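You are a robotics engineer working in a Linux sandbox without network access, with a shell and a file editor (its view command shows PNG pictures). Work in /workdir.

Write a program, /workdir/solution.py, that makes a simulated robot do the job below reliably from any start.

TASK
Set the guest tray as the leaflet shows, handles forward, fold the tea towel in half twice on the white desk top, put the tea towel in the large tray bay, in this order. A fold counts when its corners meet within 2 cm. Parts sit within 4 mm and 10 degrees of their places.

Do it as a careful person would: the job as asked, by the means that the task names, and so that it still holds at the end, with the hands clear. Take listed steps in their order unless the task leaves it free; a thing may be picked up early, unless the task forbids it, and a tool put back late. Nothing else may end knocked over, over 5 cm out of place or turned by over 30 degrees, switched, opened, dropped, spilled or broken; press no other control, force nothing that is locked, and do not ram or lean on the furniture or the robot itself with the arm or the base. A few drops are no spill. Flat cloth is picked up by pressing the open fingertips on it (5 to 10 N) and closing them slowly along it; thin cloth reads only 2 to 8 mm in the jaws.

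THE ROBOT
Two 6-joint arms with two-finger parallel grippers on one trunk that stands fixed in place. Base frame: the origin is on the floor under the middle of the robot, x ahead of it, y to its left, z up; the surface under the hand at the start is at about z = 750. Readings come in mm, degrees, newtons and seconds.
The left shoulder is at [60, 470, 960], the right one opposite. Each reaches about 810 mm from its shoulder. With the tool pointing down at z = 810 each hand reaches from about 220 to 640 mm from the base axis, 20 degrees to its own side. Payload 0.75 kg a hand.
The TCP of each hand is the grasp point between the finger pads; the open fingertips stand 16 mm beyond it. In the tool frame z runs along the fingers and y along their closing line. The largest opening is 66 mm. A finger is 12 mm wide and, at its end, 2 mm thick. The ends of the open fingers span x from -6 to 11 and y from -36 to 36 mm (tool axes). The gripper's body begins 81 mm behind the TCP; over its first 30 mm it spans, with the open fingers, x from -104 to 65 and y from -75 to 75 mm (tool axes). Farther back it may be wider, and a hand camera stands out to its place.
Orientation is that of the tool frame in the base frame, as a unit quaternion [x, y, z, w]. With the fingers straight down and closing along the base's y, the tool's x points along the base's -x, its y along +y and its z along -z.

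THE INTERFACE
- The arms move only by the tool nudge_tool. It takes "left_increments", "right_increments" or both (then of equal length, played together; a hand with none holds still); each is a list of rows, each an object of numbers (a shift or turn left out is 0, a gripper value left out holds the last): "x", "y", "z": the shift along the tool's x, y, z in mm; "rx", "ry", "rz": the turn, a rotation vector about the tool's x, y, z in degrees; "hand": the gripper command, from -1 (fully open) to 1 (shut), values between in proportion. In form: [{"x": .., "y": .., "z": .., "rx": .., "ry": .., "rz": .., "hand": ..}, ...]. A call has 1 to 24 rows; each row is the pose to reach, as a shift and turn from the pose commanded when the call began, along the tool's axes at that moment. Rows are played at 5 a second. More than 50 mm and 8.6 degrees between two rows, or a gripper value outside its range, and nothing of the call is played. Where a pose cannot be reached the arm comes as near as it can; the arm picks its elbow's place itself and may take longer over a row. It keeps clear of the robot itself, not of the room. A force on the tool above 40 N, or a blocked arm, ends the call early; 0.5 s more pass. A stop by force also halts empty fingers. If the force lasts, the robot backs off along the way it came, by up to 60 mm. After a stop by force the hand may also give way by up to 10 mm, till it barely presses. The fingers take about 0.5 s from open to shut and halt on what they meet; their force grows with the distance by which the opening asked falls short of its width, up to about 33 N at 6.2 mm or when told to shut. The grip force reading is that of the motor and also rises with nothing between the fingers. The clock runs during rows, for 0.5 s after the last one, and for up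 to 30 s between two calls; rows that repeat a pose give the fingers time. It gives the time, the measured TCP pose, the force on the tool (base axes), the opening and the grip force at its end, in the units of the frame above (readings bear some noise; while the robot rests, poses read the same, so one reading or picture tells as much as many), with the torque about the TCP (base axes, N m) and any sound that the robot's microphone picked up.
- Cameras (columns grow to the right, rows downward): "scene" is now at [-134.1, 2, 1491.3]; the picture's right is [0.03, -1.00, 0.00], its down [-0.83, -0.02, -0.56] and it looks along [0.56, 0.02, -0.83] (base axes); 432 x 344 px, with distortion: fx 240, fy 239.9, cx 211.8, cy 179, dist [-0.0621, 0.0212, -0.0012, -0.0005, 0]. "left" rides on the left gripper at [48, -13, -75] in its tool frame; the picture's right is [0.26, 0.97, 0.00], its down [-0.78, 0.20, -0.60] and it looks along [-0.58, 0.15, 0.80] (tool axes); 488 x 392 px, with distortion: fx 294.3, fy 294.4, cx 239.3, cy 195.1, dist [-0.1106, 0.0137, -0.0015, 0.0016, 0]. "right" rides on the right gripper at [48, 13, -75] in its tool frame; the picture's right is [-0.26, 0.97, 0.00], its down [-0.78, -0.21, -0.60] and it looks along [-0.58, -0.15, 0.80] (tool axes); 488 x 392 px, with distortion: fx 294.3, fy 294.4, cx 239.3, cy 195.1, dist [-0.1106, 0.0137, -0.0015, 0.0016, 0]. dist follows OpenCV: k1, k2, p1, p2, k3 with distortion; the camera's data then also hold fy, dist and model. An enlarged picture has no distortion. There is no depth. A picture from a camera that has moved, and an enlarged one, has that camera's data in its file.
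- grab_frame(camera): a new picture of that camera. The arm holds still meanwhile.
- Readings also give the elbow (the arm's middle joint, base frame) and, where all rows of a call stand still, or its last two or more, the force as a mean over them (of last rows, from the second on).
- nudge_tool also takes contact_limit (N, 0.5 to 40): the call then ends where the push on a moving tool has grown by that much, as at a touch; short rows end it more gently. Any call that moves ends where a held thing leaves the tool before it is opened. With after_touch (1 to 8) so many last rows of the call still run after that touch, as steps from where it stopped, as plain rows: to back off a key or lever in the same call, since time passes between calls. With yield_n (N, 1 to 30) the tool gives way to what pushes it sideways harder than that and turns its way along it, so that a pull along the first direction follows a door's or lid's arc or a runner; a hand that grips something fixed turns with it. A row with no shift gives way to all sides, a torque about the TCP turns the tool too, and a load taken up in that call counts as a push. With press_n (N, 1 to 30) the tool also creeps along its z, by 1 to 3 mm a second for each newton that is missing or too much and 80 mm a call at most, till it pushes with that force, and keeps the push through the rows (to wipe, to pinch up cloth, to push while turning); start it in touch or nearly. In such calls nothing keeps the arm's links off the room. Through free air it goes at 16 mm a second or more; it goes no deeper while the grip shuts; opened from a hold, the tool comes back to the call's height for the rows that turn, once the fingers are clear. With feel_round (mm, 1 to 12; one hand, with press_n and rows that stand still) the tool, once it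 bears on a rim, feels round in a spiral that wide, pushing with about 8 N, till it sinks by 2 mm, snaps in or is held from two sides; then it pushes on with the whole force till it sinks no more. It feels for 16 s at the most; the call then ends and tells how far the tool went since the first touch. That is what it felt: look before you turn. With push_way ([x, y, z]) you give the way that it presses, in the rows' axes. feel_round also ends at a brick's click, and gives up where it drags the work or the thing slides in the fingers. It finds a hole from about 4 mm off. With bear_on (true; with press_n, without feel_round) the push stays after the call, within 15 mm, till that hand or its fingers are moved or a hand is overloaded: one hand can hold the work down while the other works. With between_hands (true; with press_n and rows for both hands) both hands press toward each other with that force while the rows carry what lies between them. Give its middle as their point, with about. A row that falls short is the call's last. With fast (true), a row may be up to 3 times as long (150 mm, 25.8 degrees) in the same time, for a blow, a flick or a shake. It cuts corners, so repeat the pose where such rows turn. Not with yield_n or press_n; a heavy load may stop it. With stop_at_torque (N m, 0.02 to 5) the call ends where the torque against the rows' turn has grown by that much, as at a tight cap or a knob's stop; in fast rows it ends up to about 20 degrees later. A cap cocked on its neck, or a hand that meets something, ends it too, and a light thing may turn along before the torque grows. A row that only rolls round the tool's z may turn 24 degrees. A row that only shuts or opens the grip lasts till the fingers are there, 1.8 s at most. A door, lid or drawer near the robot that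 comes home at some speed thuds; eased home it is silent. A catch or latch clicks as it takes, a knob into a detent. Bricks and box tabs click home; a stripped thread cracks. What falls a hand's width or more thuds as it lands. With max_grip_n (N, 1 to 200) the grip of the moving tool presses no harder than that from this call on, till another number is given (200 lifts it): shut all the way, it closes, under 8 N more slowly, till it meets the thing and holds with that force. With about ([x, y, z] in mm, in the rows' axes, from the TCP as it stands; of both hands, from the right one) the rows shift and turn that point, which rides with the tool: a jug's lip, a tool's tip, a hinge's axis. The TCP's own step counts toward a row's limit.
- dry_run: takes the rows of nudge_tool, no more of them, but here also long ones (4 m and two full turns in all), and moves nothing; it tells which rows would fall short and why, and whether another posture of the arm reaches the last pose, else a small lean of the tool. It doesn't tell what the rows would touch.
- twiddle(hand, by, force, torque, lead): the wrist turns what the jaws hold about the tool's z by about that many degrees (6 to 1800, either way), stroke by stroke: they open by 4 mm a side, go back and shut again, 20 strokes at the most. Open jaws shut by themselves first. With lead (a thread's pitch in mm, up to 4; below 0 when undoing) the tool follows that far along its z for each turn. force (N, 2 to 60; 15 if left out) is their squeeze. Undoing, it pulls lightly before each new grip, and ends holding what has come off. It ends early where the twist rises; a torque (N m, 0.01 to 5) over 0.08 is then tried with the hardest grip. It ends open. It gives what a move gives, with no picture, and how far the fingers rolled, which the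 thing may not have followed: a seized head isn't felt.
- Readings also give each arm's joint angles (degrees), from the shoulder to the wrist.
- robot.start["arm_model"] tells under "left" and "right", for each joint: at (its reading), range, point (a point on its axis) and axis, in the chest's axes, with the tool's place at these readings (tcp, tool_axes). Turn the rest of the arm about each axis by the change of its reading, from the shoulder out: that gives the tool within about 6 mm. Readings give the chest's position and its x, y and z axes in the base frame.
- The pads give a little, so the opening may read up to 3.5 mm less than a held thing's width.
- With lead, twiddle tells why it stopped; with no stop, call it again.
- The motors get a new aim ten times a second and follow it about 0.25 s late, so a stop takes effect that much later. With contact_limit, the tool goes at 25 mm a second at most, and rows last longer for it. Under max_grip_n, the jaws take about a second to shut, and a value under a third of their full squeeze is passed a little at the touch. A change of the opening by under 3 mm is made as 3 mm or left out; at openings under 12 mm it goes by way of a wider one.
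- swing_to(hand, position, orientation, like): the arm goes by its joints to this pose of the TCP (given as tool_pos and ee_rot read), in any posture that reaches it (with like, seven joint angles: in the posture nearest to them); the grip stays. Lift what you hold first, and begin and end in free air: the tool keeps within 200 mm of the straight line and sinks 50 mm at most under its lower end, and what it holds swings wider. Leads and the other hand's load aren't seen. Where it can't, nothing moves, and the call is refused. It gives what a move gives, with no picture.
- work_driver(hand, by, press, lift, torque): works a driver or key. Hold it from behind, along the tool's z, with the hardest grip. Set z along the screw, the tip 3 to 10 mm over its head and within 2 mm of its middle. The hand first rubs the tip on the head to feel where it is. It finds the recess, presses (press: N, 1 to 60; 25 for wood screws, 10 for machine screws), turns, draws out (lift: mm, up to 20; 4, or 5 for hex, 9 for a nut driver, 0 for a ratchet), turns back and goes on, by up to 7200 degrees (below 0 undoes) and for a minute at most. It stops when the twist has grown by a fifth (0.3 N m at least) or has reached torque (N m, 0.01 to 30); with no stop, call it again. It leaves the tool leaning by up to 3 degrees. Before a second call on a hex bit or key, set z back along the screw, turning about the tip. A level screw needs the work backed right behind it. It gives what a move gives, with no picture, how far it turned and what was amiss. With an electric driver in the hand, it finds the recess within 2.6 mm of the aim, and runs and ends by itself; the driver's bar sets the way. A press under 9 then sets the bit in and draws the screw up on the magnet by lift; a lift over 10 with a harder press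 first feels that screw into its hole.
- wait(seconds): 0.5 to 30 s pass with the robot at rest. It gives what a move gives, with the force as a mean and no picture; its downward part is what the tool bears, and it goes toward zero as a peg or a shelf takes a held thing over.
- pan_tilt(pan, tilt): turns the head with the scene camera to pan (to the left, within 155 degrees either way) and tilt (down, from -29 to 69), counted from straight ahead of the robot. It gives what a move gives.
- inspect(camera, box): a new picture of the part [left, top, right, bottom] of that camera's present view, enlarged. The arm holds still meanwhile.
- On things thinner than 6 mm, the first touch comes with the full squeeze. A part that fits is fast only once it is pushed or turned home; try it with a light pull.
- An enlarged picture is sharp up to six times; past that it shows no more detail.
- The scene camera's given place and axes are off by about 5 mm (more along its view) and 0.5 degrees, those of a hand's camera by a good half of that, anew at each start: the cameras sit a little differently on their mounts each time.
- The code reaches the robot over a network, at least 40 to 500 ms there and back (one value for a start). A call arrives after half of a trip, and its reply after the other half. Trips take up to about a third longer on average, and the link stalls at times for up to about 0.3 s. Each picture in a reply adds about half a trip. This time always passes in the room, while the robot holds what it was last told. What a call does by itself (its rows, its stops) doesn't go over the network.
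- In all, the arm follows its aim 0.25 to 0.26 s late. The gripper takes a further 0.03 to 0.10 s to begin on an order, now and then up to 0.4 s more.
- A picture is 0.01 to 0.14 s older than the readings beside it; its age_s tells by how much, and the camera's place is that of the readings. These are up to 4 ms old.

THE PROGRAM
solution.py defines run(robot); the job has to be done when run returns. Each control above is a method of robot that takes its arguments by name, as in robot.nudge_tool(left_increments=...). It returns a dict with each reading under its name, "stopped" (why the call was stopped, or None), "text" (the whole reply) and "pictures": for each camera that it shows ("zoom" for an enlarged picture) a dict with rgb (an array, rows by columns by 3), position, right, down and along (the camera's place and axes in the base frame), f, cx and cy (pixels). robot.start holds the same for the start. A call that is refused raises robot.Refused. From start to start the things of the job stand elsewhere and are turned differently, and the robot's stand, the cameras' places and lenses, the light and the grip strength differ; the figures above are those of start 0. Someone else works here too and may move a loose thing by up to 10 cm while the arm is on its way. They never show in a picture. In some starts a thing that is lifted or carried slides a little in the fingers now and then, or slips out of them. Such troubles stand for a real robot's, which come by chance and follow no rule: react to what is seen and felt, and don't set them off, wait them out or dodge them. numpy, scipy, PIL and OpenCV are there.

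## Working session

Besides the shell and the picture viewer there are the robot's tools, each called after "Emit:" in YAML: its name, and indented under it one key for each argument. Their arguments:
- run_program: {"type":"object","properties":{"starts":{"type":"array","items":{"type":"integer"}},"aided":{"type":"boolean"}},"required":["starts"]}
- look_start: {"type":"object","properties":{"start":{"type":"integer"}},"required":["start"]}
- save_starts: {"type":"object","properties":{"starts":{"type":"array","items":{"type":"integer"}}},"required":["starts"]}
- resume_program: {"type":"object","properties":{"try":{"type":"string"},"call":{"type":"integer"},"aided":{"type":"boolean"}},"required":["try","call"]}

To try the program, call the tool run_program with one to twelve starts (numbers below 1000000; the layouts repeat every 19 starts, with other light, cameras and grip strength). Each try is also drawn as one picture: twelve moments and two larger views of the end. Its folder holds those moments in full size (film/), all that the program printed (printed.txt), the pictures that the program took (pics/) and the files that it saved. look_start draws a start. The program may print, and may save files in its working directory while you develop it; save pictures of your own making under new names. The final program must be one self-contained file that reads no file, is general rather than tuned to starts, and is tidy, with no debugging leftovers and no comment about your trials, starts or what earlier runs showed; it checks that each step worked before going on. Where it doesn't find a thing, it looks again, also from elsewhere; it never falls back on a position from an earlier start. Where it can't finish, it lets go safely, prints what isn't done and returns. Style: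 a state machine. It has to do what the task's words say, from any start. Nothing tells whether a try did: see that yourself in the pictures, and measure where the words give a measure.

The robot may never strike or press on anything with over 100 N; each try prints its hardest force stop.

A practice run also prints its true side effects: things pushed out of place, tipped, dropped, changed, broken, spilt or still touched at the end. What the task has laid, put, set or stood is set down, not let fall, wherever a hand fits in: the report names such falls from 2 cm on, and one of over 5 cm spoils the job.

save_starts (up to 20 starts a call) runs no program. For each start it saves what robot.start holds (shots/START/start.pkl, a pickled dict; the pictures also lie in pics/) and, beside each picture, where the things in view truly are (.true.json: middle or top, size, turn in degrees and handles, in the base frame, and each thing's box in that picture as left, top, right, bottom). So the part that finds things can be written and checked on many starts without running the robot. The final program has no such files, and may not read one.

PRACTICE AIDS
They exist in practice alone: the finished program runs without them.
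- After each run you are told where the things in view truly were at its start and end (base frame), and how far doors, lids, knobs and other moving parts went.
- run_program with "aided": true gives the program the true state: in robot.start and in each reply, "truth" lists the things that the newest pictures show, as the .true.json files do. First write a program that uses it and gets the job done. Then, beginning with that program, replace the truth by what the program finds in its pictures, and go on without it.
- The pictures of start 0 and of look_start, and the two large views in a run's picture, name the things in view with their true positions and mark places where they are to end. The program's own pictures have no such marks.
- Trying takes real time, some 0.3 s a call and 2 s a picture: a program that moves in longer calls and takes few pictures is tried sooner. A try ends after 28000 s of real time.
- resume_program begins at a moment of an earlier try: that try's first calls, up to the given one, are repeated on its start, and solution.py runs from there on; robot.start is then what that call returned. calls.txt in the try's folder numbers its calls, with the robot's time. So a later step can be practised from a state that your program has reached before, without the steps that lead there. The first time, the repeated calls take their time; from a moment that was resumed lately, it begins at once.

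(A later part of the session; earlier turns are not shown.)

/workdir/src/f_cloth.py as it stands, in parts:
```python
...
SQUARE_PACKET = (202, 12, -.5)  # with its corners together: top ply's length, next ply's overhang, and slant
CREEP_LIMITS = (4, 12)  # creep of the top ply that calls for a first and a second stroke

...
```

Emit:
run_program:
  starts: [627,628,629,630,631,632,633,634,635,636,637,638]
  aided: true

```text
start 627: the program ran to its end; ended at 342 s after 141 calls; force stops 0; side effects: none; picture: runs/050_start627/film.png
truly, at the start (base frame, mm): guest tray middle [401.0, 32.0, 760.0], turned -90.0 degrees; red cup holder middle [458.0, -195.0, 776.0], turned 180.0 degrees; small white cup middle [353.0, -282.0, 786.0], turned -87.0 degrees; yellow cup holder middle [294.0, -195.0, 776.0], turned 180.0 degrees; small white cup middle [441.0, -297.0, 786.0], turned -117.0 degrees; green cup holder middle [547.0, -173.0, 776.0], turned 88.0 degrees; small white cup middle [395.0, -429.0, 780.0], turned -55.0 degrees; blue cup holder middle [376.0, -195.0, 776.0], turned 180.0 degrees; small white cup middle [555.0, -249.0, 786.0], turned -85.0 degrees; tea towel middle [478.0, 403.0, 751.0], its own corners [[233.0, 465.0, 752.0], [337.0, 190.0, 751.0], [725.0, 341.0, 754.0], [615.0, 617.0, 752.0]], 99% lying open; white desk top top [507.0, 34.0, 750.0], turned -90.0 degrees; large tray bay top [346.0, 31.0, 755.0], turned -90.0 degrees; cup board middle [414.0, -250.0, 753.0], turned -90.0 degrees; tray leaflet middle [699.0, -60.0, 883.0], turned -90.0 degrees
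truly, at the end (base frame, mm): guest tray middle [401.0, 32.0, 760.0], turned -90.0 degrees; red cup holder middle [458.0, -195.0, 776.0], turned 180.0 degrees; small white cup middle [353.0, -282.0, 786.0], turned -87.0 degrees; yellow cup holder middle [294.0, -195.0, 776.0], turned 180.0 degrees; small white cup middle [441.0, -297.0, 786.0], turned -117.0 degrees; green cup holder middle [547.0, -173.0, 776.0], turned 88.0 degrees; small white cup middle [395.0, -429.0, 780.0], turned -55.0 degrees; blue cup holder middle [376.0, -195.0, 776.0], turned 180.0 degrees; small white cup middle [555.0, -249.0, 786.0], turned -85.0 degrees; tea towel middle [348.0, 29.0, 760.0], its own corners [[273.0, 123.0, 768.0], [276.0, 123.0, 760.0], [276.0, 129.0, 760.0], [277.0, 128.0, 756.0]], 25% lying open; white desk top top [507.0, 34.0, 750.0], turned -90.0 degrees; large tray bay top [346.0, 31.0, 755.0], turned -90.0 degrees; cup board middle [414.0, -250.0, 753.0], turned -90.0 degrees
All done.
gap 7
real 1717 cpu 7

start 628: the program ran to its end; ended at 352 s after 129 calls; force stops 0; side effects: none; picture: runs/050_start628/film.png
truly, at the start (base frame, mm): guest tray middle [415.0, 36.0, 760.0], turned -87.0 degrees; red cup holder middle [460.0, -414.0, 770.0], turned 89.0 degrees; small white cup middle [322.0, -282.0, 786.0], turned -82.0 degrees; yellow cup holder middle [599.0, -400.0, 770.0], turned -87.0 degrees; small white cup middle [362.0, -413.0, 780.0], turned -138.0 degrees; green cup holder middle [540.0, -195.0, 776.0], turned 180.0 degrees; small white cup middle [484.0, -293.0, 786.0], turned 28.0 degrees; blue cup holder middle [376.0, -195.0, 776.0], turned 180.0 degrees; small white cup middle [460.0, -173.0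, 786.0], turned 16.0 degrees; tea towel middle [515.0, 358.0, 751.0], its own corners [[315.0, 513.0, 752.0], [301.0, 219.0, 751.0], [718.0, 202.0, 754.0], [727.0, 500.0, 752.0]], 99% lying open; white desk top top [507.0, 34.0, 750.0], turned -90.0 degrees; large tray bay top [361.0, 33.0, 755.0], turned -87.0 degrees; cup board middle [414.0, -250.0, 753.0], turned -90.0 degrees; tray leaflet middle [702.0, -59.0, 883.0], turned -88.0 degrees
truly, at the end (base frame, mm): guest tray middle [415.0, 36.0, 760.0], turned -87.0 degrees; red cup holder middle [460.0, -414.0, 770.0], turned 89.0 degrees; small white cup middle [322.0, -282.0, 786.0], turned -82.0 degrees; yellow cup holder middle [599.0, -400.0, 770.0], turned -87.0 degrees; small white cup middle [362.0, -413.0, 780.0], turned -138.0 degrees; green cup holder middle [540.0, -195.0, 776.0], turned 180.0 degrees; small white cup middle [484.0, -293.0, 786.0], turned 28.0 degrees; blue cup holder middle [376.0, -195.0, 776.0], turned 180.0 degrees; small white cup middle [460.0, -173.0, 786.0], turned 16.0 degrees; tea towel middle [358.0, 29.0, 760.0], its own corners [[267.0, 115.0, 767.0], [275.0, 112.0, 759.0], [274.0, 113.0, 757.0], [273.0, 111.0, 756.0]], 26% lying open; white desk top top [507.0, 34.0, 750.0], turned -90.0 degrees; large tray bay top [361.0, 33.0, 755.0], turned -87.0 degrees; cup board middle [414.0, -250.0, 753.0], turned -90.0 degrees
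All done.
gap 9
real 1645 cpu 7

start 629: the program ran to its end; ended at 288 s after 119 calls; force stops 0; side effects: none; picture: runs/050_start629/film.png
truly, at the start (base frame, mm): guest tray middle [408.0, 26.0, 760.0], turned -93.0 degrees; red cup holder middle [467.0, -189.0, 776.0], turned -179.0 degrees; small white cup middle [305.0, -298.0, 786.0], turned -89.0 degrees; yellow cup holder middle [303.0, -193.0, 776.0], turned -179.0 degrees; small white cup middle [296.0, -388.0, 780.0], turned -143.0 degrees; green cup holder middle [467.0, -397.0, 770.0], turned -1.0 degrees; small white cup middle [583.0, -402.0, 780.0], turned 150.0 degrees; blue cup holder middle [385.0, -191.0, 776.0], turned -179.0 degrees; small white cup middle [386.0, -290.0, 786.0], turned -3.0 degrees; tea towel middle [519.0, 411.0, 751.0], its own corners [[313.0, 558.0, 752.0], [311.0, 263.0, 751.0], [728.0, 264.0, 754.0], [725.0, 561.0, 752.0]], 99% lying open; white desk top top [507.0, 34.0, 750.0], turned -90.0 degrees; large tray bay top [353.0, 29.0, 755.0], turned -93.0 degrees; cup board middle [424.0, -245.0, 753.0], turned -89.0 degrees; tray leaflet middle [699.0, -60.0, 883.0], turned -90.0 degrees
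truly, at the end (base frame, mm): guest tray middle [408.0, 26.0, 760.0], turned -93.0 degrees; red cup holder middle [467.0, -189.0, 776.0], turned -179.0 degrees; small white cup middle [305.0, -298.0, 786.0], turned -89.0 degrees; yellow cup holder middle [303.0, -193.0, 776.0], turned -179.0 degrees; small white cup middle [296.0, -388.0, 780.0], turned -143.0 degrees; green cup holder middle [467.0, -397.0, 770.0], turned -1.0 degrees; small white cup middle [583.0, -402.0, 780.0], turned 150.0 degrees; blue cup holder middle [385.0, -191.0, 776.0], turned -179.0 degrees; small white cup middle [386.0, -290.0, 786.0], turned -3.0 degrees; tea towel middle [355.0, 27.0, 760.0], its own corners [[280.0, 128.0, 767.0], [290.0, 127.0, 757.0], [287.0, 125.0, 757.0], [285.0, 124.0, 756.0]], 26% lying open; white desk top top [507.0, 34.0, 750.0], turned -90.0 degrees; large tray bay top [353.0, 29.0, 755.0], turned -93.0 degrees; cup board middle [424.0, -245.0, 753.0], turned -89.0 degrees
All done.
gap 10
real 1551 cpu 7

start 630: the program ran to its end; ended at 358 s after 141 calls; force stops 0; side effects: none; picture: runs/050_start630/film.png
truly, at the start (base frame, mm): guest tray middle [401.0, 16.0, 760.0], turned -89.0 degrees; red cup holder middle [472.0, -419.0, 770.0], turned -106.0 degrees; small white cup middle [294.0, -300.0, 786.0], turned -90.0 degrees; yellow cup holder middle [294.0, -195.0, 776.0], turned 180.0 degrees; small white cup middle [460.0, -302.0, 786.0], turned -69.0 degrees; green cup holder middle [478.0, -196.0, 776.0], turned 119.0 degrees; small white cup middle [674.0, -350.0, 780.0], turned 1.0 degrees; blue cup holder middle [376.0, -195.0, 776.0], turned 180.0 degrees; small white cup middle [540.0, -300.0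, 786.0], turned -90.0 degrees; tea towel middle [502.0, 405.0, 751.0], its own corners [[327.0, 587.0, 752.0], [270.0, 297.0, 751.0], [680.0, 222.0, 754.0], [732.0, 515.0, 752.0]], 99% lying open; white desk top top [507.0, 34.0, 750.0], turned -90.0 degrees; large tray bay top [346.0, 15.0, 755.0], turned -89.0 degrees; cup board middle [414.0, -250.0, 753.0], turned -90.0 degrees; tray leaflet middle [704.0, -37.0, 883.0], turned -88.0 degrees
truly, at the end (base frame, mm): guest tray middle [401.0, 16.0, 760.0], turned -89.0 degrees; red cup holder middle [472.0, -419.0, 770.0], turned -106.0 degrees; small white cup middle [294.0, -300.0, 786.0], turned -90.0 degrees; yellow cup holder middle [294.0, -195.0, 776.0], turned 180.0 degrees; small white cup middle [460.0, -302.0, 786.0], turned -69.0 degrees; green cup holder middle [478.0, -196.0, 776.0], turned 119.0 degrees; small white cup middle [674.0, -350.0, 780.0], turned 1.0 degrees; blue cup holder middle [376.0, -195.0, 776.0], turned 180.0 degrees; small white cup middle [540.0, -300.0, 786.0], turned -90.0 degrees; tea towel middle [349.0, 8.0, 760.0], its own corners [[266.0, 104.0, 770.0], [274.0, 109.0, 756.0], [275.0, 97.0, 757.0], [277.0, 100.0, 756.0]], 26% lying open; white desk top top [507.0, 34.0, 750.0], turned -90.0 degrees; large tray bay top [346.0, 15.0, 755.0], turned -89.0 degrees; cup board middle [414.0, -250.0, 753.0], turned -90.0 degrees
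All done.
gap 12
real 1668 cpu 7

start 631: the program ran to its end; ended at 394 s after 141 calls; force stops 0; side effects: none; picture: runs/050_start631/film.png
truly, at the start (base frame, mm): guest tray middle [408.0, 18.0, 760.0], turned -93.0 degrees; red cup holder middle [521.0, -428.0, 770.0], turned -84.0 degrees; small white cup middle [294.0, -300.0, 786.0], turned -90.0 degrees; yellow cup holder middle [350.0, -421.0, 770.0], turned 107.0 degrees; small white cup middle [386.0, -288.0, 786.0], turned -80.0 degrees; green cup holder middle [540.0, -195.0, 776.0], turned -180.0 degrees; small white cup middle [696.0, -331.0, 780.0], turned -74.0 degrees; blue cup holder middle [376.0, -195.0, 776.0], turned -180.0 degrees; small white cup middle [485.0, -294.0, 786.0], turned -11.0 degrees; tea towel middle [503.0, 400.0, 751.0], its own corners [[328.0, 583.0, 752.0], [271.0, 293.0, 751.0], [681.0, 217.0, 754.0], [733.0, 509.0, 752.0]], 99% lying open; white desk top top [507.0, 35.0, 750.0], turned -90.0 degrees; large tray bay top [354.0, 21.0, 755.0], turned -93.0 degrees; cup board middle [414.0, -250.0, 753.0], turned -90.0 degrees; tray leaflet middle [703.0, -58.0, 883.0], turned -89.0 degrees
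truly, at the end (base frame, mm): guest tray middle [408.0, 18.0, 760.0], turned -93.0 degrees; red cup holder middle [521.0, -428.0, 770.0], turned -84.0 degrees; small white cup middle [294.0, -300.0, 786.0], turned -90.0 degrees; yellow cup holder middle [350.0, -421.0, 770.0], turned 107.0 degrees; small white cup middle [386.0, -288.0, 786.0], turned -80.0 degrees; green cup holder middle [540.0, -195.0, 776.0], turned -180.0 degrees; small white cup middle [696.0, -331.0, 780.0], turned -74.0 degrees; blue cup holder middle [376.0, -195.0, 776.0], turned -180.0 degrees; small white cup middle [485.0, -294.0, 786.0], turned -11.0 degrees; tea towel middle [352.0, 24.0, 760.0], its own corners [[278.0, 121.0, 770.0], [287.0, 123.0, 757.0], [283.0, 121.0, 757.0], [285.0, 127.0, 756.0]], 25% lying open; white desk top top [507.0, 35.0, 750.0], turned -90.0 degrees; large tray bay top [354.0, 21.0, 755.0], turned -93.0 degrees; cup board middle [414.0, -250.0, 753.0], turned -90.0 degrees
All done.
gap 9
real 1815 cpu 8

start 632: the program ran to its end; ended at 337 s after 136 calls; force stops 0; side effects: none; picture: runs/050_start632/film.png
truly, at the start (base frame, mm): guest tray middle [409.0, 30.0, 760.0], turned -94.0 degrees; red cup holder middle [458.0, -195.0, 776.0], turned 180.0 degrees; small white cup middle [396.0, -416.0, 780.0], turned 88.0 degrees; yellow cup holder middle [294.0, -195.0, 776.0], turned 180.0 degrees; small white cup middle [377.0, -239.0, 786.0], turned -73.0 degrees; green cup holder middle [540.0, -195.0, 776.0], turned 180.0 degrees; small white cup middle [539.0, -286.0, 786.0], turned -11.0 degrees; blue cup holder middle [487.0, -430.0, 770.0], turned -19.0 degrees; small white cup middle [675.0, -388.0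, 780.0], turned 112.0 degrees; tea towel middle [488.0, 351.0, 751.0], its own corners [[265.0, 469.0, 752.0], [300.0, 178.0, 756.0], [714.0, 232.0, 754.0], [672.0, 526.0, 752.0]], 99% lying open; white desk top top [507.0, 34.0, 750.0], turned -90.0 degrees; large tray bay top [355.0, 34.0, 755.0], turned -94.0 degrees; cup board middle [414.0, -250.0, 753.0], turned -90.0 degrees; tray leaflet middle [699.0, -60.0, 883.0], turned -90.0 degrees
truly, at the end (base frame, mm): guest tray middle [416.0, 35.0, 760.0], turned -97.0 degrees; red cup holder middle [458.0, -195.0, 776.0], turned 180.0 degrees; small white cup middle [396.0, -416.0, 780.0], turned 88.0 degrees; yellow cup holder middle [294.0, -195.0, 776.0], turned 180.0 degrees; small white cup middle [377.0, -239.0, 786.0], turned -73.0 degrees; green cup holder middle [540.0, -195.0, 776.0], turned 180.0 degrees; small white cup middle [539.0, -286.0, 786.0], turned -11.0 degrees; blue cup holder middle [487.0, -430.0, 770.0], turned -19.0 degrees; small white cup middle [675.0, -388.0, 780.0], turned 112.0 degrees; tea towel middle [358.0, 29.0, 760.0], its own corners [[293.0, 131.0, 771.0], [296.0, 144.0, 758.0], [291.0, 126.0, 758.0], [300.0, 132.0, 756.0]], 25% lying open; white desk top top [507.0, 34.0, 750.0], turned -90.0 degrees; large tray bay top [362.0, 42.0, 755.0], turned -97.0 degrees; cup board middle [414.0, -250.0, 753.0], turned -90.0 degrees
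All done.
gap 19
real 1659 cpu 8

start 633: the program ran to its end; ended at 391 s after 141 calls; force stops 0; side effects: none; picture: runs/050_start633/film.png
truly, at the start (base frame, mm): guest tray middle [364.0, -30.0, 760.0], turned -90.0 degrees; red cup holder middle [281.0, -451.0, 770.0], turned 72.0 degrees; small white cup middle [244.0, -350.0, 786.0], turned -90.0 degrees; yellow cup holder middle [244.0, -245.0, 776.0], turned 180.0 degrees; small white cup middle [384.0, -339.0, 786.0], turned 169.0 degrees; green cup holder middle [439.0, -239.0, 776.0], turned 54.0 degrees; small white cup middle [450.0, -468.0, 780.0], turned 2.0 degrees; blue cup holder middle [326.0, -245.0, 776.0], turned 180.0 degrees; small white cup middle [666.0, -360.0, 780.0], turned -66.0 degrees; tea towel middle [487.0, 371.0, 751.0], its own corners [[303.0, 545.0, 752.0], [260.0, 253.0, 751.0], [673.0, 196.0, 754.0], [712.0, 491.0, 752.0]], 99% lying open; white desk top top [457.0, -16.0, 750.0], turned -90.0 degrees; large tray bay top [309.0, -30.0, 755.0], turned -90.0 degrees; cup board middle [364.0, -300.0, 753.0], turned -90.0 degrees; tray leaflet middle [648.0, -92.0, 883.0], turned -88.0 degrees
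truly, at the end (base frame, mm): guest tray middle [364.0, -30.0, 760.0], turned -90.0 degrees; red cup holder middle [281.0, -451.0, 770.0], turned 72.0 degrees; small white cup middle [244.0, -350.0, 786.0], turned -90.0 degrees; yellow cup holder middle [244.0, -245.0, 776.0], turned 180.0 degrees; small white cup middle [384.0, -339.0, 786.0], turned 169.0 degrees; green cup holder middle [439.0, -239.0, 776.0], turned 54.0 degrees; small white cup middle [450.0, -468.0, 780.0], turned 2.0 degrees; blue cup holder middle [326.0, -245.0, 776.0], turned 180.0 degrees; small white cup middle [666.0, -360.0, 780.0], turned -66.0 degrees; tea towel middle [310.0, -30.0, 760.0], its own corners [[233.0, 64.0, 771.0], [239.0, 64.0, 758.0], [236.0, 62.0, 758.0], [237.0, 69.0, 756.0]], 24% lying open; white desk top top [457.0, -16.0, 750.0], turned -90.0 degrees; large tray bay top [309.0, -30.0, 755.0], turned -90.0 degrees; cup board middle [364.0, -300.0, 753.0], turned -90.0 degrees
All done.
gap 7
real 1783 cpu 8

start 634: the program ran to its end; ended at 343 s after 123 calls; force stops 0; side effects: none; picture: runs/050_start634/film.png
truly, at the start (base frame, mm): guest tray middle [400.0, 49.0, 760.0], turned -93.0 degrees; red cup holder middle [450.0, -175.0, 776.0], turned 179.0 degrees; small white cup middle [455.0, -429.0, 780.0], turned 83.0 degrees; yellow cup holder middle [287.0, -172.0, 776.0], turned 179.0 degrees; small white cup middle [458.0, -267.0, 786.0], turned -6.0 degrees; green cup holder middle [643.0, -411.0, 770.0], turned 89.0 degrees; small white cup middle [542.0, -251.0, 786.0], turned 152.0 degrees; blue cup holder middle [365.0, -169.0, 776.0], turned 9.0 degrees; small white cup middle [546.0, -170.0, 786.0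], turned -87.0 degrees; tea towel middle [496.0, 405.0, 751.0], its own corners [[340.0, 605.0, 752.0], [253.0, 323.0, 751.0], [653.0, 204.0, 754.0], [735.0, 490.0, 752.0]], 99% lying open; white desk top top [507.0, 34.0, 750.0], turned -90.0 degrees; large tray bay top [346.0, 52.0, 755.0], turned -93.0 degrees; cup board middle [405.0, -229.0, 753.0], turned -91.0 degrees; tray leaflet middle [705.0, -51.0, 883.0], turned -89.0 degrees
truly, at the end (base frame, mm): guest tray middle [400.0, 49.0, 760.0], turned -93.0 degrees; red cup holder middle [450.0, -175.0, 776.0], turned 179.0 degrees; small white cup middle [455.0, -429.0, 780.0], turned 83.0 degrees; yellow cup holder middle [287.0, -172.0, 776.0], turned 179.0 degrees; small white cup middle [458.0, -267.0, 786.0], turned -6.0 degrees; green cup holder middle [643.0, -411.0, 770.0], turned 89.0 degrees; small white cup middle [542.0, -251.0, 786.0], turned 152.0 degrees; blue cup holder middle [365.0, -169.0, 776.0], turned 9.0 degrees; small white cup middle [546.0, -170.0, 786.0], turned -87.0 degrees; tea towel middle [347.0, 51.0, 760.0], its own corners [[276.0, 150.0, 767.0], [281.0, 149.0, 756.0], [279.0, 147.0, 760.0], [274.0, 147.0, 756.0]], 25% lying open; white desk top top [507.0, 34.0, 750.0], turned -90.0 degrees; large tray bay top [346.0, 52.0, 755.0], turned -93.0 degrees; cup board middle [405.0, -229.0, 753.0], turned -91.0 degrees
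All done.
gap 7
real 1646 cpu 7

start 635: the program ran to its end; ended at 391 s after 153 calls; force stops 0; side effects: none; picture: runs/050_start635/film.png
truly, at the start (base frame, mm): guest tray middle [368.0, -18.0, 760.0], turned -87.0 degrees; red cup holder middle [415.0, -346.0, 776.0], turned -95.0 degrees; small white cup middle [250.0, -481.0, 780.0], turned 68.0 degrees; yellow cup holder middle [244.0, -245.0, 776.0], turned 180.0 degrees; small white cup middle [326.0, -350.0, 786.0], turned -90.0 degrees; green cup holder middle [456.0, -252.0, 776.0], turned 19.0 degrees; small white cup middle [334.0, -480.0, 780.0], turned -171.0 degrees; blue cup holder middle [329.0, -236.0, 776.0], turned -94.0 degrees; small white cup middle [621.0, -379.0, 780.0], turned 63.0 degrees; tea towel middle [464.0, 397.0, 751.0], its own corners [[247.0, 527.0, 752.0], [268.0, 233.0, 751.0], [684.0, 267.0, 754.0], [657.0, 563.0, 752.0]], 99% lying open; white desk top top [457.0, -16.0, 750.0], turned -90.0 degrees; large tray bay top [314.0, -20.0, 755.0], turned -87.0 degrees; cup board middle [364.0, -300.0, 753.0], turned -90.0 degrees; tray leaflet middle [651.0, -101.0, 883.0], turned -90.0 degrees
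truly, at the end (base frame, mm): guest tray middle [368.0, -18.0, 760.0], turned -87.0 degrees; red cup holder middle [415.0, -346.0, 776.0], turned -95.0 degrees; small white cup middle [250.0, -481.0, 780.0], turned 68.0 degrees; yellow cup holder middle [244.0, -245.0, 776.0], turned 180.0 degrees; small white cup middle [326.0, -350.0, 786.0], turned -90.0 degrees; green cup holder middle [456.0, -252.0, 776.0], turned 19.0 degrees; small white cup middle [334.0, -480.0, 780.0], turned -171.0 degrees; blue cup holder middle [329.0, -236.0, 776.0], turned -94.0 degrees; small white cup middle [621.0, -379.0, 780.0], turned 63.0 degrees; tea towel middle [311.0, -15.0, 759.0], its own corners [[229.0, 77.0, 768.0], [234.0, 76.0, 759.0], [231.0, 75.0, 757.0], [230.0, 74.0, 756.0]], 25% lying open; white desk top top [457.0, -16.0, 750.0], turned -90.0 degrees; large tray bay top [314.0, -20.0, 755.0], turned -87.0 degrees; cup board middle [364.0, -300.0, 753.0], turned -90.0 degrees
fold_across: the fingers did not get both plies
All done.
gap 5
real 1974 cpu 8

start 636: the program ran to its end; ended at 366 s after 143 calls; force stops 0; side effects: none; picture: runs/050_start636/film.png
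truly, at the start (base frame, mm): guest tray middle [370.0, -31.0, 760.0], turned -87.0 degrees; red cup holder middle [408.0, -245.0, 776.0], turned 180.0 degrees; small white cup middle [266.0, -355.0, 786.0], turned -90.0 degrees; yellow cup holder middle [244.0, -245.0, 776.0], turned 180.0 degrees; small white cup middle [468.0, -463.0, 780.0], turned 154.0 degrees; green cup holder middle [490.0, -245.0, 776.0], turned 180.0 degrees; small white cup middle [351.0, -343.0, 786.0], turned 120.0 degrees; blue cup holder middle [326.0, -245.0, 776.0], turned 180.0 degrees; small white cup middle [490.0, -350.0, 786.0], turned -90.0 degrees; tea towel middle [444.0, 373.0, 751.0], its own corners [[221.0, 493.0, 752.0], [256.0, 200.0, 751.0], [670.0, 253.0, 754.0], [629.0, 548.0, 752.0]], 99% lying open; white desk top top [457.0, -16.0, 750.0], turned -90.0 degrees; large tray bay top [316.0, -33.0, 755.0], turned -87.0 degrees; cup board middle [364.0, -300.0, 753.0], turned -90.0 degrees; tray leaflet middle [659.0, -105.0, 883.0], turned -90.0 degrees
truly, at the end (base frame, mm): guest tray middle [370.0, -31.0, 760.0], turned -87.0 degrees; red cup holder middle [408.0, -245.0, 776.0], turned 180.0 degrees; small white cup middle [266.0, -355.0, 786.0], turned -90.0 degrees; yellow cup holder middle [244.0, -245.0, 776.0], turned 180.0 degrees; small white cup middle [468.0, -463.0, 780.0], turned 154.0 degrees; green cup holder middle [490.0, -245.0, 776.0], turned 180.0 degrees; small white cup middle [351.0, -343.0, 786.0], turned 120.0 degrees; blue cup holder middle [326.0, -245.0, 776.0], turned 180.0 degrees; small white cup middle [490.0, -350.0, 786.0], turned -90.0 degrees; tea towel middle [320.0, -32.0, 759.0], its own corners [[235.0, 57.0,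 766.0], [247.0, 61.0, 756.0], [241.0, 58.0, 757.0], [241.0, 57.0, 756.0]], 25% lying open; white desk top top [457.0, -16.0, 750.0], turned -90.0 degrees; large tray bay top [316.0, -33.0, 755.0], turned -87.0 degrees; cup board middle [364.0, -300.0, 753.0], turned -90.0 degrees
All done.
gap 13
real 1815 cpu 8

start 637: the program ran to its end; ended at 336 s after 125 calls; force stops 0; side effects: none; picture: runs/050_start637/film.png
truly, at the start (base frame, mm): guest tray middle [395.0, 26.0, 760.0], turned -92.0 degrees; red cup holder middle [443.0, -190.0, 776.0], turned -178.0 degrees; small white cup middle [452.0, -410.0, 780.0], turned 20.0 degrees; yellow cup holder middle [280.0, -195.0, 776.0], turned -178.0 degrees; small white cup middle [318.0, -336.0, 786.0], turned -35.0 degrees; green cup holder middle [525.0, -188.0, 776.0], turned -178.0 degrees; small white cup middle [414.0, -286.0, 786.0], turned 117.0 degrees; blue cup holder middle [362.0, -193.0, 776.0], turned -178.0 degrees; small white cup middle [599.0, -389.0, 780.0], turned 2.0 degrees; tea towel middle [518.0, 359.0, 751.0], its own corners [[303.0, 492.0, 752.0], [320.0, 198.0, 751.0], [736.0, 225.0, 754.0], [714.0, 522.0, 752.0]], 99% lying open; white desk top top [507.0, 34.0, 750.0], turned -90.0 degrees; large tray bay top [341.0, 27.0, 755.0], turned -92.0 degrees; cup board middle [401.0, -246.0, 753.0], turned -88.0 degrees; tray leaflet middle [704.0, -74.0, 883.0], turned -89.0 degrees
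truly, at the end (base frame, mm): guest tray middle [395.0, 26.0, 760.0], turned -92.0 degrees; red cup holder middle [443.0, -190.0, 776.0], turned -178.0 degrees; small white cup middle [452.0, -410.0, 780.0], turned 20.0 degrees; yellow cup holder middle [280.0, -195.0, 776.0], turned -178.0 degrees; small white cup middle [318.0, -336.0, 786.0], turned -35.0 degrees; green cup holder middle [525.0, -188.0, 776.0], turned -178.0 degrees; small white cup middle [414.0, -286.0, 786.0], turned 117.0 degrees; blue cup holder middle [362.0, -193.0, 776.0], turned -178.0 degrees; small white cup middle [599.0, -389.0, 780.0], turned 2.0 degrees; tea towel middle [343.0, 25.0, 761.0], its own corners [[274.0, 126.0, 768.0], [285.0, 127.0, 756.0], [272.0, 124.0, 758.0], [274.0, 124.0, 756.0]], 25% lying open; white desk top top [507.0, 34.0, 750.0], turned -90.0 degrees; large tray bay top [341.0, 27.0, 755.0], turned -92.0 degrees; cup board middle [401.0, -246.0, 753.0], turned -88.0 degrees
All done.
gap 13
real 1755 cpu 7

start 638: the program ran to its end; ended at 340 s after 139 calls; force stops 0; side effects: none; picture: runs/050_start638/film.png
truly, at the start (base frame, mm): guest tray middle [399.0, 32.0, 760.0], turned -87.0 degrees; red cup holder middle [445.0, -179.0, 776.0], turned 179.0 degrees; small white cup middle [317.0, -272.0, 786.0], turned -57.0 degrees; yellow cup holder middle [281.0, -178.0, 776.0], turned 179.0 degrees; small white cup middle [348.0, -384.0, 780.0], turned 157.0 degrees; green cup holder middle [523.0, -247.0, 776.0], turned 7.0 degrees; small white cup middle [444.0, -284.0, 786.0], turned -91.0 degrees; blue cup holder middle [363.0, -179.0, 776.0], turned 179.0 degrees; small white cup middle [526.0, -342.0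, 783.0], turned 169.0 degrees; tea towel middle [525.0, 413.0, 751.0], its own corners [[300.0, 528.0, 752.0], [340.0, 236.0, 751.0], [753.0, 298.0, 754.0], [707.0, 591.0, 752.0]], 99% lying open; white desk top top [507.0, 34.0, 750.0], turned -90.0 degrees; large tray bay top [345.0, 29.0, 755.0], turned -87.0 degrees; cup board middle [401.0, -234.0, 753.0], turned -91.0 degrees; tray leaflet middle [702.0, -35.0, 883.0], turned -88.0 degrees
truly, at the end (base frame, mm): guest tray middle [399.0, 32.0, 760.0], turned -87.0 degrees; red cup holder middle [445.0, -179.0, 776.0], turned 179.0 degrees; small white cup middle [317.0, -272.0, 786.0], turned -57.0 degrees; yellow cup holder middle [281.0, -178.0, 776.0], turned 179.0 degrees; small white cup middle [348.0, -384.0, 780.0], turned 157.0 degrees; green cup holder middle [523.0, -247.0, 776.0], turned 7.0 degrees; small white cup middle [444.0, -284.0, 786.0], turned -91.0 degrees; blue cup holder middle [363.0, -179.0, 776.0], turned 179.0 degrees; small white cup middle [526.0, -342.0, 783.0], turned 169.0 degrees; tea towel middle [344.0, 28.0, 760.0], its own corners [[259.0, 116.0, 765.0], [266.0, 117.0, 757.0], [264.0, 116.0, 760.0], [264.0, 116.0, 756.0]], 25% lying open; white desk top top [507.0, 34.0, 750.0], turned -90.0 degrees; large tray bay top [345.0, 29.0, 755.0], turned -87.0 degrees; cup board middle [401.0, -234.0, 753.0], turned -91.0 degrees
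All done.
gap 7
real 1753 cpu 8
```

```bash
cd /workdir && for d in runs/050_start6*; do echo $d; grep -h CREEP $d/dbg.txt | uniq; done
```

```text
runs/050_start627
  CREEP est [-6.   5.4] true (-10,5) (-7,2) (-1,2) z [767 759 760 756] gap 12 16
  CREEP est [-2.   1.8] true (-4,4) (-4,1) (1,0) z [768 760 760 756] gap 7 14
runs/050_start628
  CREEP est [4.  8.2] true (6,5) (1,-1) (1,-1) z [767 759 757 756] gap 9 14
  CREEP est [4.  8.1] true (5,5) (0,-2) (1,-1) z [767 759 757 756] gap 9 13
runs/050_start629
  CREEP est [1.  3.8] true (4,4) (2,-5) (0,-2) z [767 757 757 756] gap 10 14
runs/050_start630
  CREEP est [3.  4.7] true (4,10) (9,2) (-2,2) z [770 756 757 756] gap 12 18
runs/050_start631
  CREEP est [-4.   5.8] true (-8,8) (-6,0) (-7,3) z [770 757 757 756] gap 12 18
  CREEP est [-2.   4.8] true (-6,6) (-3,-2) (-6,1) z [770 757 757 756] gap 9 17
runs/050_start632
  CREEP est [2.  1.6] true (-1,6) (11,4) (-6,8) z [771 758 758 756] gap 19 19
runs/050_start633
  CREEP est [-3.  7.] true (-8,8) (-5,0) (-6,2) z [771 758 758 756] gap 12 19
  CREEP est [-1.   2.6] true (-4,4) (-5,-1) (-6,1) z [771 758 758 756] gap 7 16
runs/050_start634
  CREEP est [1.  3.4] true (2,-2) (1,-7) (0,-4) z [767 756 760 756] gap 7 12
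runs/050_start635
  CREEP est [0.  6.4] true (0,2) (1,-3) (0,0) z [768 759 757 756] gap 6 12
  CREEP est [2.  4.6] true (3,0) (1,-4) (0,-1) z [768 759 757 756] gap 5 12
runs/050_start636
  CREEP est [2. 5.] true (3,3) (3,-6) (0,0) z [766 756 757 756] gap 10 14
  CREEP est [0.  5.7] true (0,5) (3,-6) (0,0) z [766 756 757 756] gap 13 16
runs/050_start637
  CREEP est [ 1.  -0.2] true (1,0) (3,-10) (0,1) z [768 756 758 756] gap 13 16
runs/050_start638
  CREEP est [-1.   8.4] true (-2,8) (0,1) (0,0) z [766 757 760 756] gap 9 13
  CREEP est [2.  5.6] true (0,4) (0,-2) (0,0) z [765 757 760 756] gap 7 11
```

```bash
cd /workdir && sed -i 's/^CREEP_LIMITS = (4, 12)/CREEP_LIMITS = (6, 12)/' src/f_cloth.py && cat src/d_parts.py && cat runs/048_start1007/printed.txt && ls runs/048_start1007 && head -5 runs/048_start1007/calls.txt
```

```text
# -------------------------------------------------------- holders and cups

RIM_IN_HAND = {"holder": np.array([1.5, 0, -4]), "cup": np.array([1.5, 0, 3])}
SQUEEZE = {"holder": 4, "cup": 3}
CUP_IN_JAWS = 55.4
LEANS, TURNS = np.array([0, 10, 19, 27, 34, -10, -20]), np.arange(0, 360, 10)
RISING_LEANS, RISING_TILTS = (34, 42, 50, 58, 66, 74, 86, 100), (0, 10, 20, TOPPLED)
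NEVER = 1e4
MOST_HOPS = 40
BUMP = 14  # newtons of push that end a descent
GRIPPER_FLOOR = np.where(GRIPPER[:, 2] > -30, DESK - 20, TRAY_RIM)


def grip_on(thing, lean, turned):
    """Pose of the tool, in the frame of a thing's stand, that takes it round its rim."""
    return tool_pose(thing.height * UP, turned, lean, RIM_IN_HAND[thing.kind])


def tipped(thing, degrees):
    """A thing's stand, tipped toward +x on the edge of its foot, with its middle over the origin."""
    rotation = turn([0, degrees, 0])
    return pose(rotation[0, 2] * np.array([-thing.height / 2, 0, thing.foot_radius]), rotation)


def backed(tool, distance):
    """The pose drawn back and up, so that the hand's camera keeps in view what was between the fingers."""
    return raised(tool @ pose((0, 0, -.75 * distance)), .25 * distance)


def outline_of(thing):
    """Points on a thing, in the frame of its stand."""
    around = heading(np.arange(0, 360, 30))
    handle = [(50, 0, 16), (50, 0, 36)] if thing.kind == "holder" else np.zeros((0, 3))
    return np.vstack([thing.foot_radius * around, thing.top_radius * around + thing.height * UP, handle])


class Parts:
    """Moves holders and cups; where one grip won't do, by way of the large bay."""

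    def __init__(self, cell):
        self.cell, self.world = cell, cell.world
        self.in_hand, self.hops = None, 0
        self.tried = []  # grips that came to nothing

    def place_in_ring(self, holder):
        return spun(pose(self.world.foot(self.world.ring_of(holder)), self.cell.tray()[:3, :3]), 180)

    def rests_at(self, thing, stand):
        off = inverse(stand) @ self.world.stand(thing)
        return (thing.found and np.linalg.norm(off[:2, 3]) < 3.8 and off[2, 3] < 2.8
                and off[2, 2] > np.cos(np.radians(5)) and (thing.kind == "cup" or abs(bearing(off[:3, 0])) < 6.5))

    def is_set(self, holder):
        """Whether a holder sits in its ring with the handle forward."""
        return self.rests_at(holder, self.place_in_ring(holder))

    def all_set(self):
        return all(self.is_set(holder) and self.world.cup_in(holder) for holder in self.world.holders)

    def free_spot(self, thing):
        """A free stand in the large bay that both arms reach."""
        tray = self.cell.tray()
        middle = apply(inverse(tray), (0, 0, 0))[1].clip(-45, 45)
        spots = [tray @ pose((-RINGS_TO_BAY + ahead, aside, 0)) for ahead, aside in
                 ((0, middle), (0, 75), (0, -75), (45, middle), (-45, middle))]
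        return max(spots, key=lambda spot: min(self.cell.clearance(apply(spot, outline_of(thing)), [thing], 0), 35))

    def strain(self, arm, thing, tools):
        """How awkward these poses of the tool at a thing are, for the joints and for room."""
        reach = np.array([arm.ease(raised(tool, 20)) for tool in tools])
        room = self.cell.clearance(np.array([apply(tool, GRIPPER) for tool in tools]), [thing], GRIPPER_FLOOR)
        costs = (12 / np.maximum(reach, .1)) ** 2 + (8 / np.maximum(room, .1)) ** 2 + NEVER * ((reach < 3) | (room < 2))
        for tried in self.tried:
            costs += 2 * (np.linalg.norm((tools - tried) * [40, 40, 40, 1], axis=(1, 2)) < 25)
        return costs

    def costs(self, arm, thing, stand):
        """How awkward each grip (lean, turn) is on a thing at this stand."""
        costs = self.strain(arm, thing, [stand @ grip_on(thing, lean, turned) for lean in LEANS for turned in TURNS])
        return costs.reshape(len(LEANS), -1) + ((LEANS[:, None] - 8) / 25) ** 2 + .7 * (LEANS[:, None] <= 0)

    def plan(self, thing, goal):
        """The first hop of the easiest way to a goal: its arm, its grip, and the stand where it ends."""
        cost, *hop = (self.plan_rise if self.world.lies(thing) else self.plan_carry)(thing, goal)
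        if cost >= NEVER:
            raise Trouble(f"no grip was found for the {thing}")
        return hop

    def plan_carry(self, thing, goal):
        spot, arms = self.free_spot(thing), list(self.cell.arms.values())
        start, relay, end = (np.array([[np.roll(costs, -spin, 1) for spin in range(len(TURNS))]
                                       for costs in (self.costs(arm, thing, stand) for arm in arms)])
                             for stand in (self.world.stand(thing), spot, goal))
        if thing.kind == "holder":
            end[:, 1:] = NEVER
            for costs in (start, relay):
                costs += NEVER * (abs(wrap(2 * TURNS)) > 100)
        onward = (relay + end.min(1, keepdims=True)).min((0, 2, 3))
        ways = np.array([start[:, :1] + end, start[:, :1] + relay + onward[:, None, None] + 3])
        relayed, side, spin, lean, turned = np.unravel_index(np.argmin(ways), ways.shape)
        return (ways.min(), arms[side], grip_on(thing, LEANS[lean], TURNS[turned]),
                spun(spot if relayed else goal, TURNS[spin]))

    def plan_rise(self, thing, goal):
        """Swing a toppled thing up by its rim till it rocks onto its foot, or else lay it within better reach."""
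        tilts, spins = np.array(list(product(RISING_TILTS, TURNS))).T
        ends, ways = [spun(goal, spin) @ tipped(thing, tilt) for tilt, spin in zip(tilts, spins)], []
        for arm, lean, (sign, turned) in product(self.cell.arms.values(), RISING_LEANS, ((1, 0), (-1, 180))):
            grip = grip_on(thing, sign * lean, turned)
            costs = self.strain(arm, thing, [stand @ grip for stand in [self.world.stand(thing)] + ends])
            costs = costs[0] + costs[1:] + (tilts / 15) ** 2
            ways.append((costs.min(), arm, grip, ends[np.argmin(costs)]))
        return min(ways, key=lambda way: way[0])

    def hop(self, thing, goal):
        """Bring a thing to its goal, or else into the large bay."""
        self.hops += 1
        if self.hops > MOST_HOPS:
            raise GiveUp(f"the {thing} will not stay in its place")
        arm, grip, _ = self.plan(thing, goal)
        self.tried.append(self.world.stand(thing) @ grip)
        self.cell.make_way(arm)
        self.look(arm, thing, backed(self.tried[-1], 110), 20)
        self.tried.pop()
        chosen, grip, stand = self.plan(thing, goal)
        if chosen is arm and not self.rests_at(thing, goal):
            self.tried.append(self.world.stand(thing) @ grip)
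            self.take(arm, thing, grip)
            self.tried.pop()
            self.set_down(arm, thing, stand)

    def look(self, arm, thing, tool, doubt):
        """Look at a thing from this pose of the tool, doubting the camera's aim by so many pixels."""
        self.cell.travel(arm, arm.within_reach(tool))
        picture = self.cell.photo(arm)
        if not doubt or thing not in self.world.learn(picture, doubt=doubt)[0]:
            self.world.loosen(thing, 4, 2, 5)
            self.world.track(picture, thing, 14)
            if thing not in self.world.learn(picture)[0]:
                raise Trouble(f"the {thing} is not where it was")

    def take(self, arm, thing, grip):
        world, rim = self.world, RIM_IN_HAND[thing.kind]
        arm.jaws(66)
        planned = world.stand(thing)
        world.loosen(thing, 1.5, 1, 2)
        self.look(arm, thing, raised(planned @ grip, 42), 10)
        stand = world.stand(thing)
        if abs(spin_between(planned, stand)) > 12:
            raise Trouble(f"the {thing} is not turned as it seemed")
        tool, top = stand @ grip, world.top(thing)
        arm.line(raised(tool, 22 - rim[2]), 14)
        arm.settle(top + (22 - rim[2]) * UP, rim)
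        self.cell.touch_tray(.3)
        arm.settle(top, rim, 1.8, 2, contact_limit=BUMP)
        arm.jaws(0, 0, max_grip_n=SQUEEZE[thing.kind])
        if not 35 < arm.opening < 63:
            raise Trouble(f"the jaws missed the {thing}")
        self.in_hand = arm, thing, inverse(arm.tool()) @ stand
        arm.line(arm.within_reach(raised(arm.tool(), 65 if world.lies(thing) else 30)), 10)

    def look_in_hand(self):
        """Measure anew how the thing sits between the fingers."""
        arm, thing, held = self.in_hand
        if arm.opening < 30:
            raise Trouble(f"the {thing} slipped out of the fingers")
        picture = self.cell.photo(arm)
        self.world.expect(thing, arm.tool() @ held, 3, 3, 3)
        if thing.kind == "cup":
            thing.squash = arm.tool()[:3, 1] * (CUP_IN_JAWS - arm.opening) / 2
        self.world.track(picture, thing, 8)
        if thing in self.world.learn(picture)[0]:
            seen = inverse(self.world.frames(picture, self.world.x)[0]) @ self.world.stand(thing)
            spin = spin_between(held, seen)
            held = seen if abs(spin) < 20 else spun(seen, -spin)
            self.in_hand = arm, thing, held
        return held

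    def set_down(self, arm, thing, stand):
        world = self.world
        rest = spun(pose(stand[:3, 3] + thing.foot_radius * stand[2, 0] * UP), bearing(stand[:3, 0]))
        in_holder = rest[2, 3] > TRAY_FLOOR + CUP_SEAT / 2
        above, brink, drop, inward = (50, 42, 3, 0) if in_holder else (30, 13, 1, 1.3)
        # A soft arm strays outward as it sinks.
        stand = pose(inward * unit(SHOULDER[arm.side] - stand[:3, 3]) * LEVEL) @ stand
        held = self.look_in_hand()
        body = np.vstack([GRIPPER, apply(held, outline_of(thing))])
        self.cell.travel(arm, arm.within_reach(raised(stand, above) @ inverse(held)), body, [thing])
        held = self.look_in_hand()
        arm.line(raised(stand, brink) @ inverse(held), 10)
        arm.settle(stand[:3, 3] + brink * UP, held[:3, 3])
        if in_holder:
            arm.line(raised(stand, 20) @ inverse(held), 8)
        arm.settle(stand[:3, 3] + drop * UP, held[:3, 3], 1.8, 2, contact_limit=BUMP)
        arm.jaws(66, 66)
        self.in_hand = None
        for holder in world.holders:
            if np.linalg.norm(world.foot(holder) - stand[:3, 3]) < 20:
                world.loosen(holder, .7, .5, 1)
                holder.handle_votes *= 3 / max(holder.handle_votes.max(), 3)
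        world.expect(thing, rest, 2, 1.5, 2)
        self.cell.touch_tray(.4)
        arm.settle(arm.tool()[:3, 3] + 24 * UP, tries=1)
        self.look(arm, thing, backed(arm.tool(), 72), 0)

    def put_aside(self):
        """Set the thing in hand, if there is one, down in the large bay, turned as it suits the arm."""
        if not self.in_hand:
            return
        arm, thing, held = self.in_hand
        spot = self.free_spot(thing)

        def comfort(stand):
            tool = stand @ inverse(held)
            return min(arm.ease(raised(tool, 20)), self.cell.clearance(apply(tool, GRIPPER), [thing], DESK - 20))

        try:
            if arm.opening > 30:
                arm.line(arm.within_reach(raised(arm.tool(), 30)), 10)
                self.set_down(arm, thing, max((spun(spot, spin) for spin in TURNS), key=comfort))
        finally:
            thing.found, self.in_hand = False, None
set_cup: the path is beyond the reach of the right arm
All done.
calls.txt
film
film.png
pics
printed.txt
solution.py
1 5.1 s nudge_tool
2 10.1 s nudge_tool
3 10.4 s inspect
4 10.9 s inspect
5 11.4 s inspect
```

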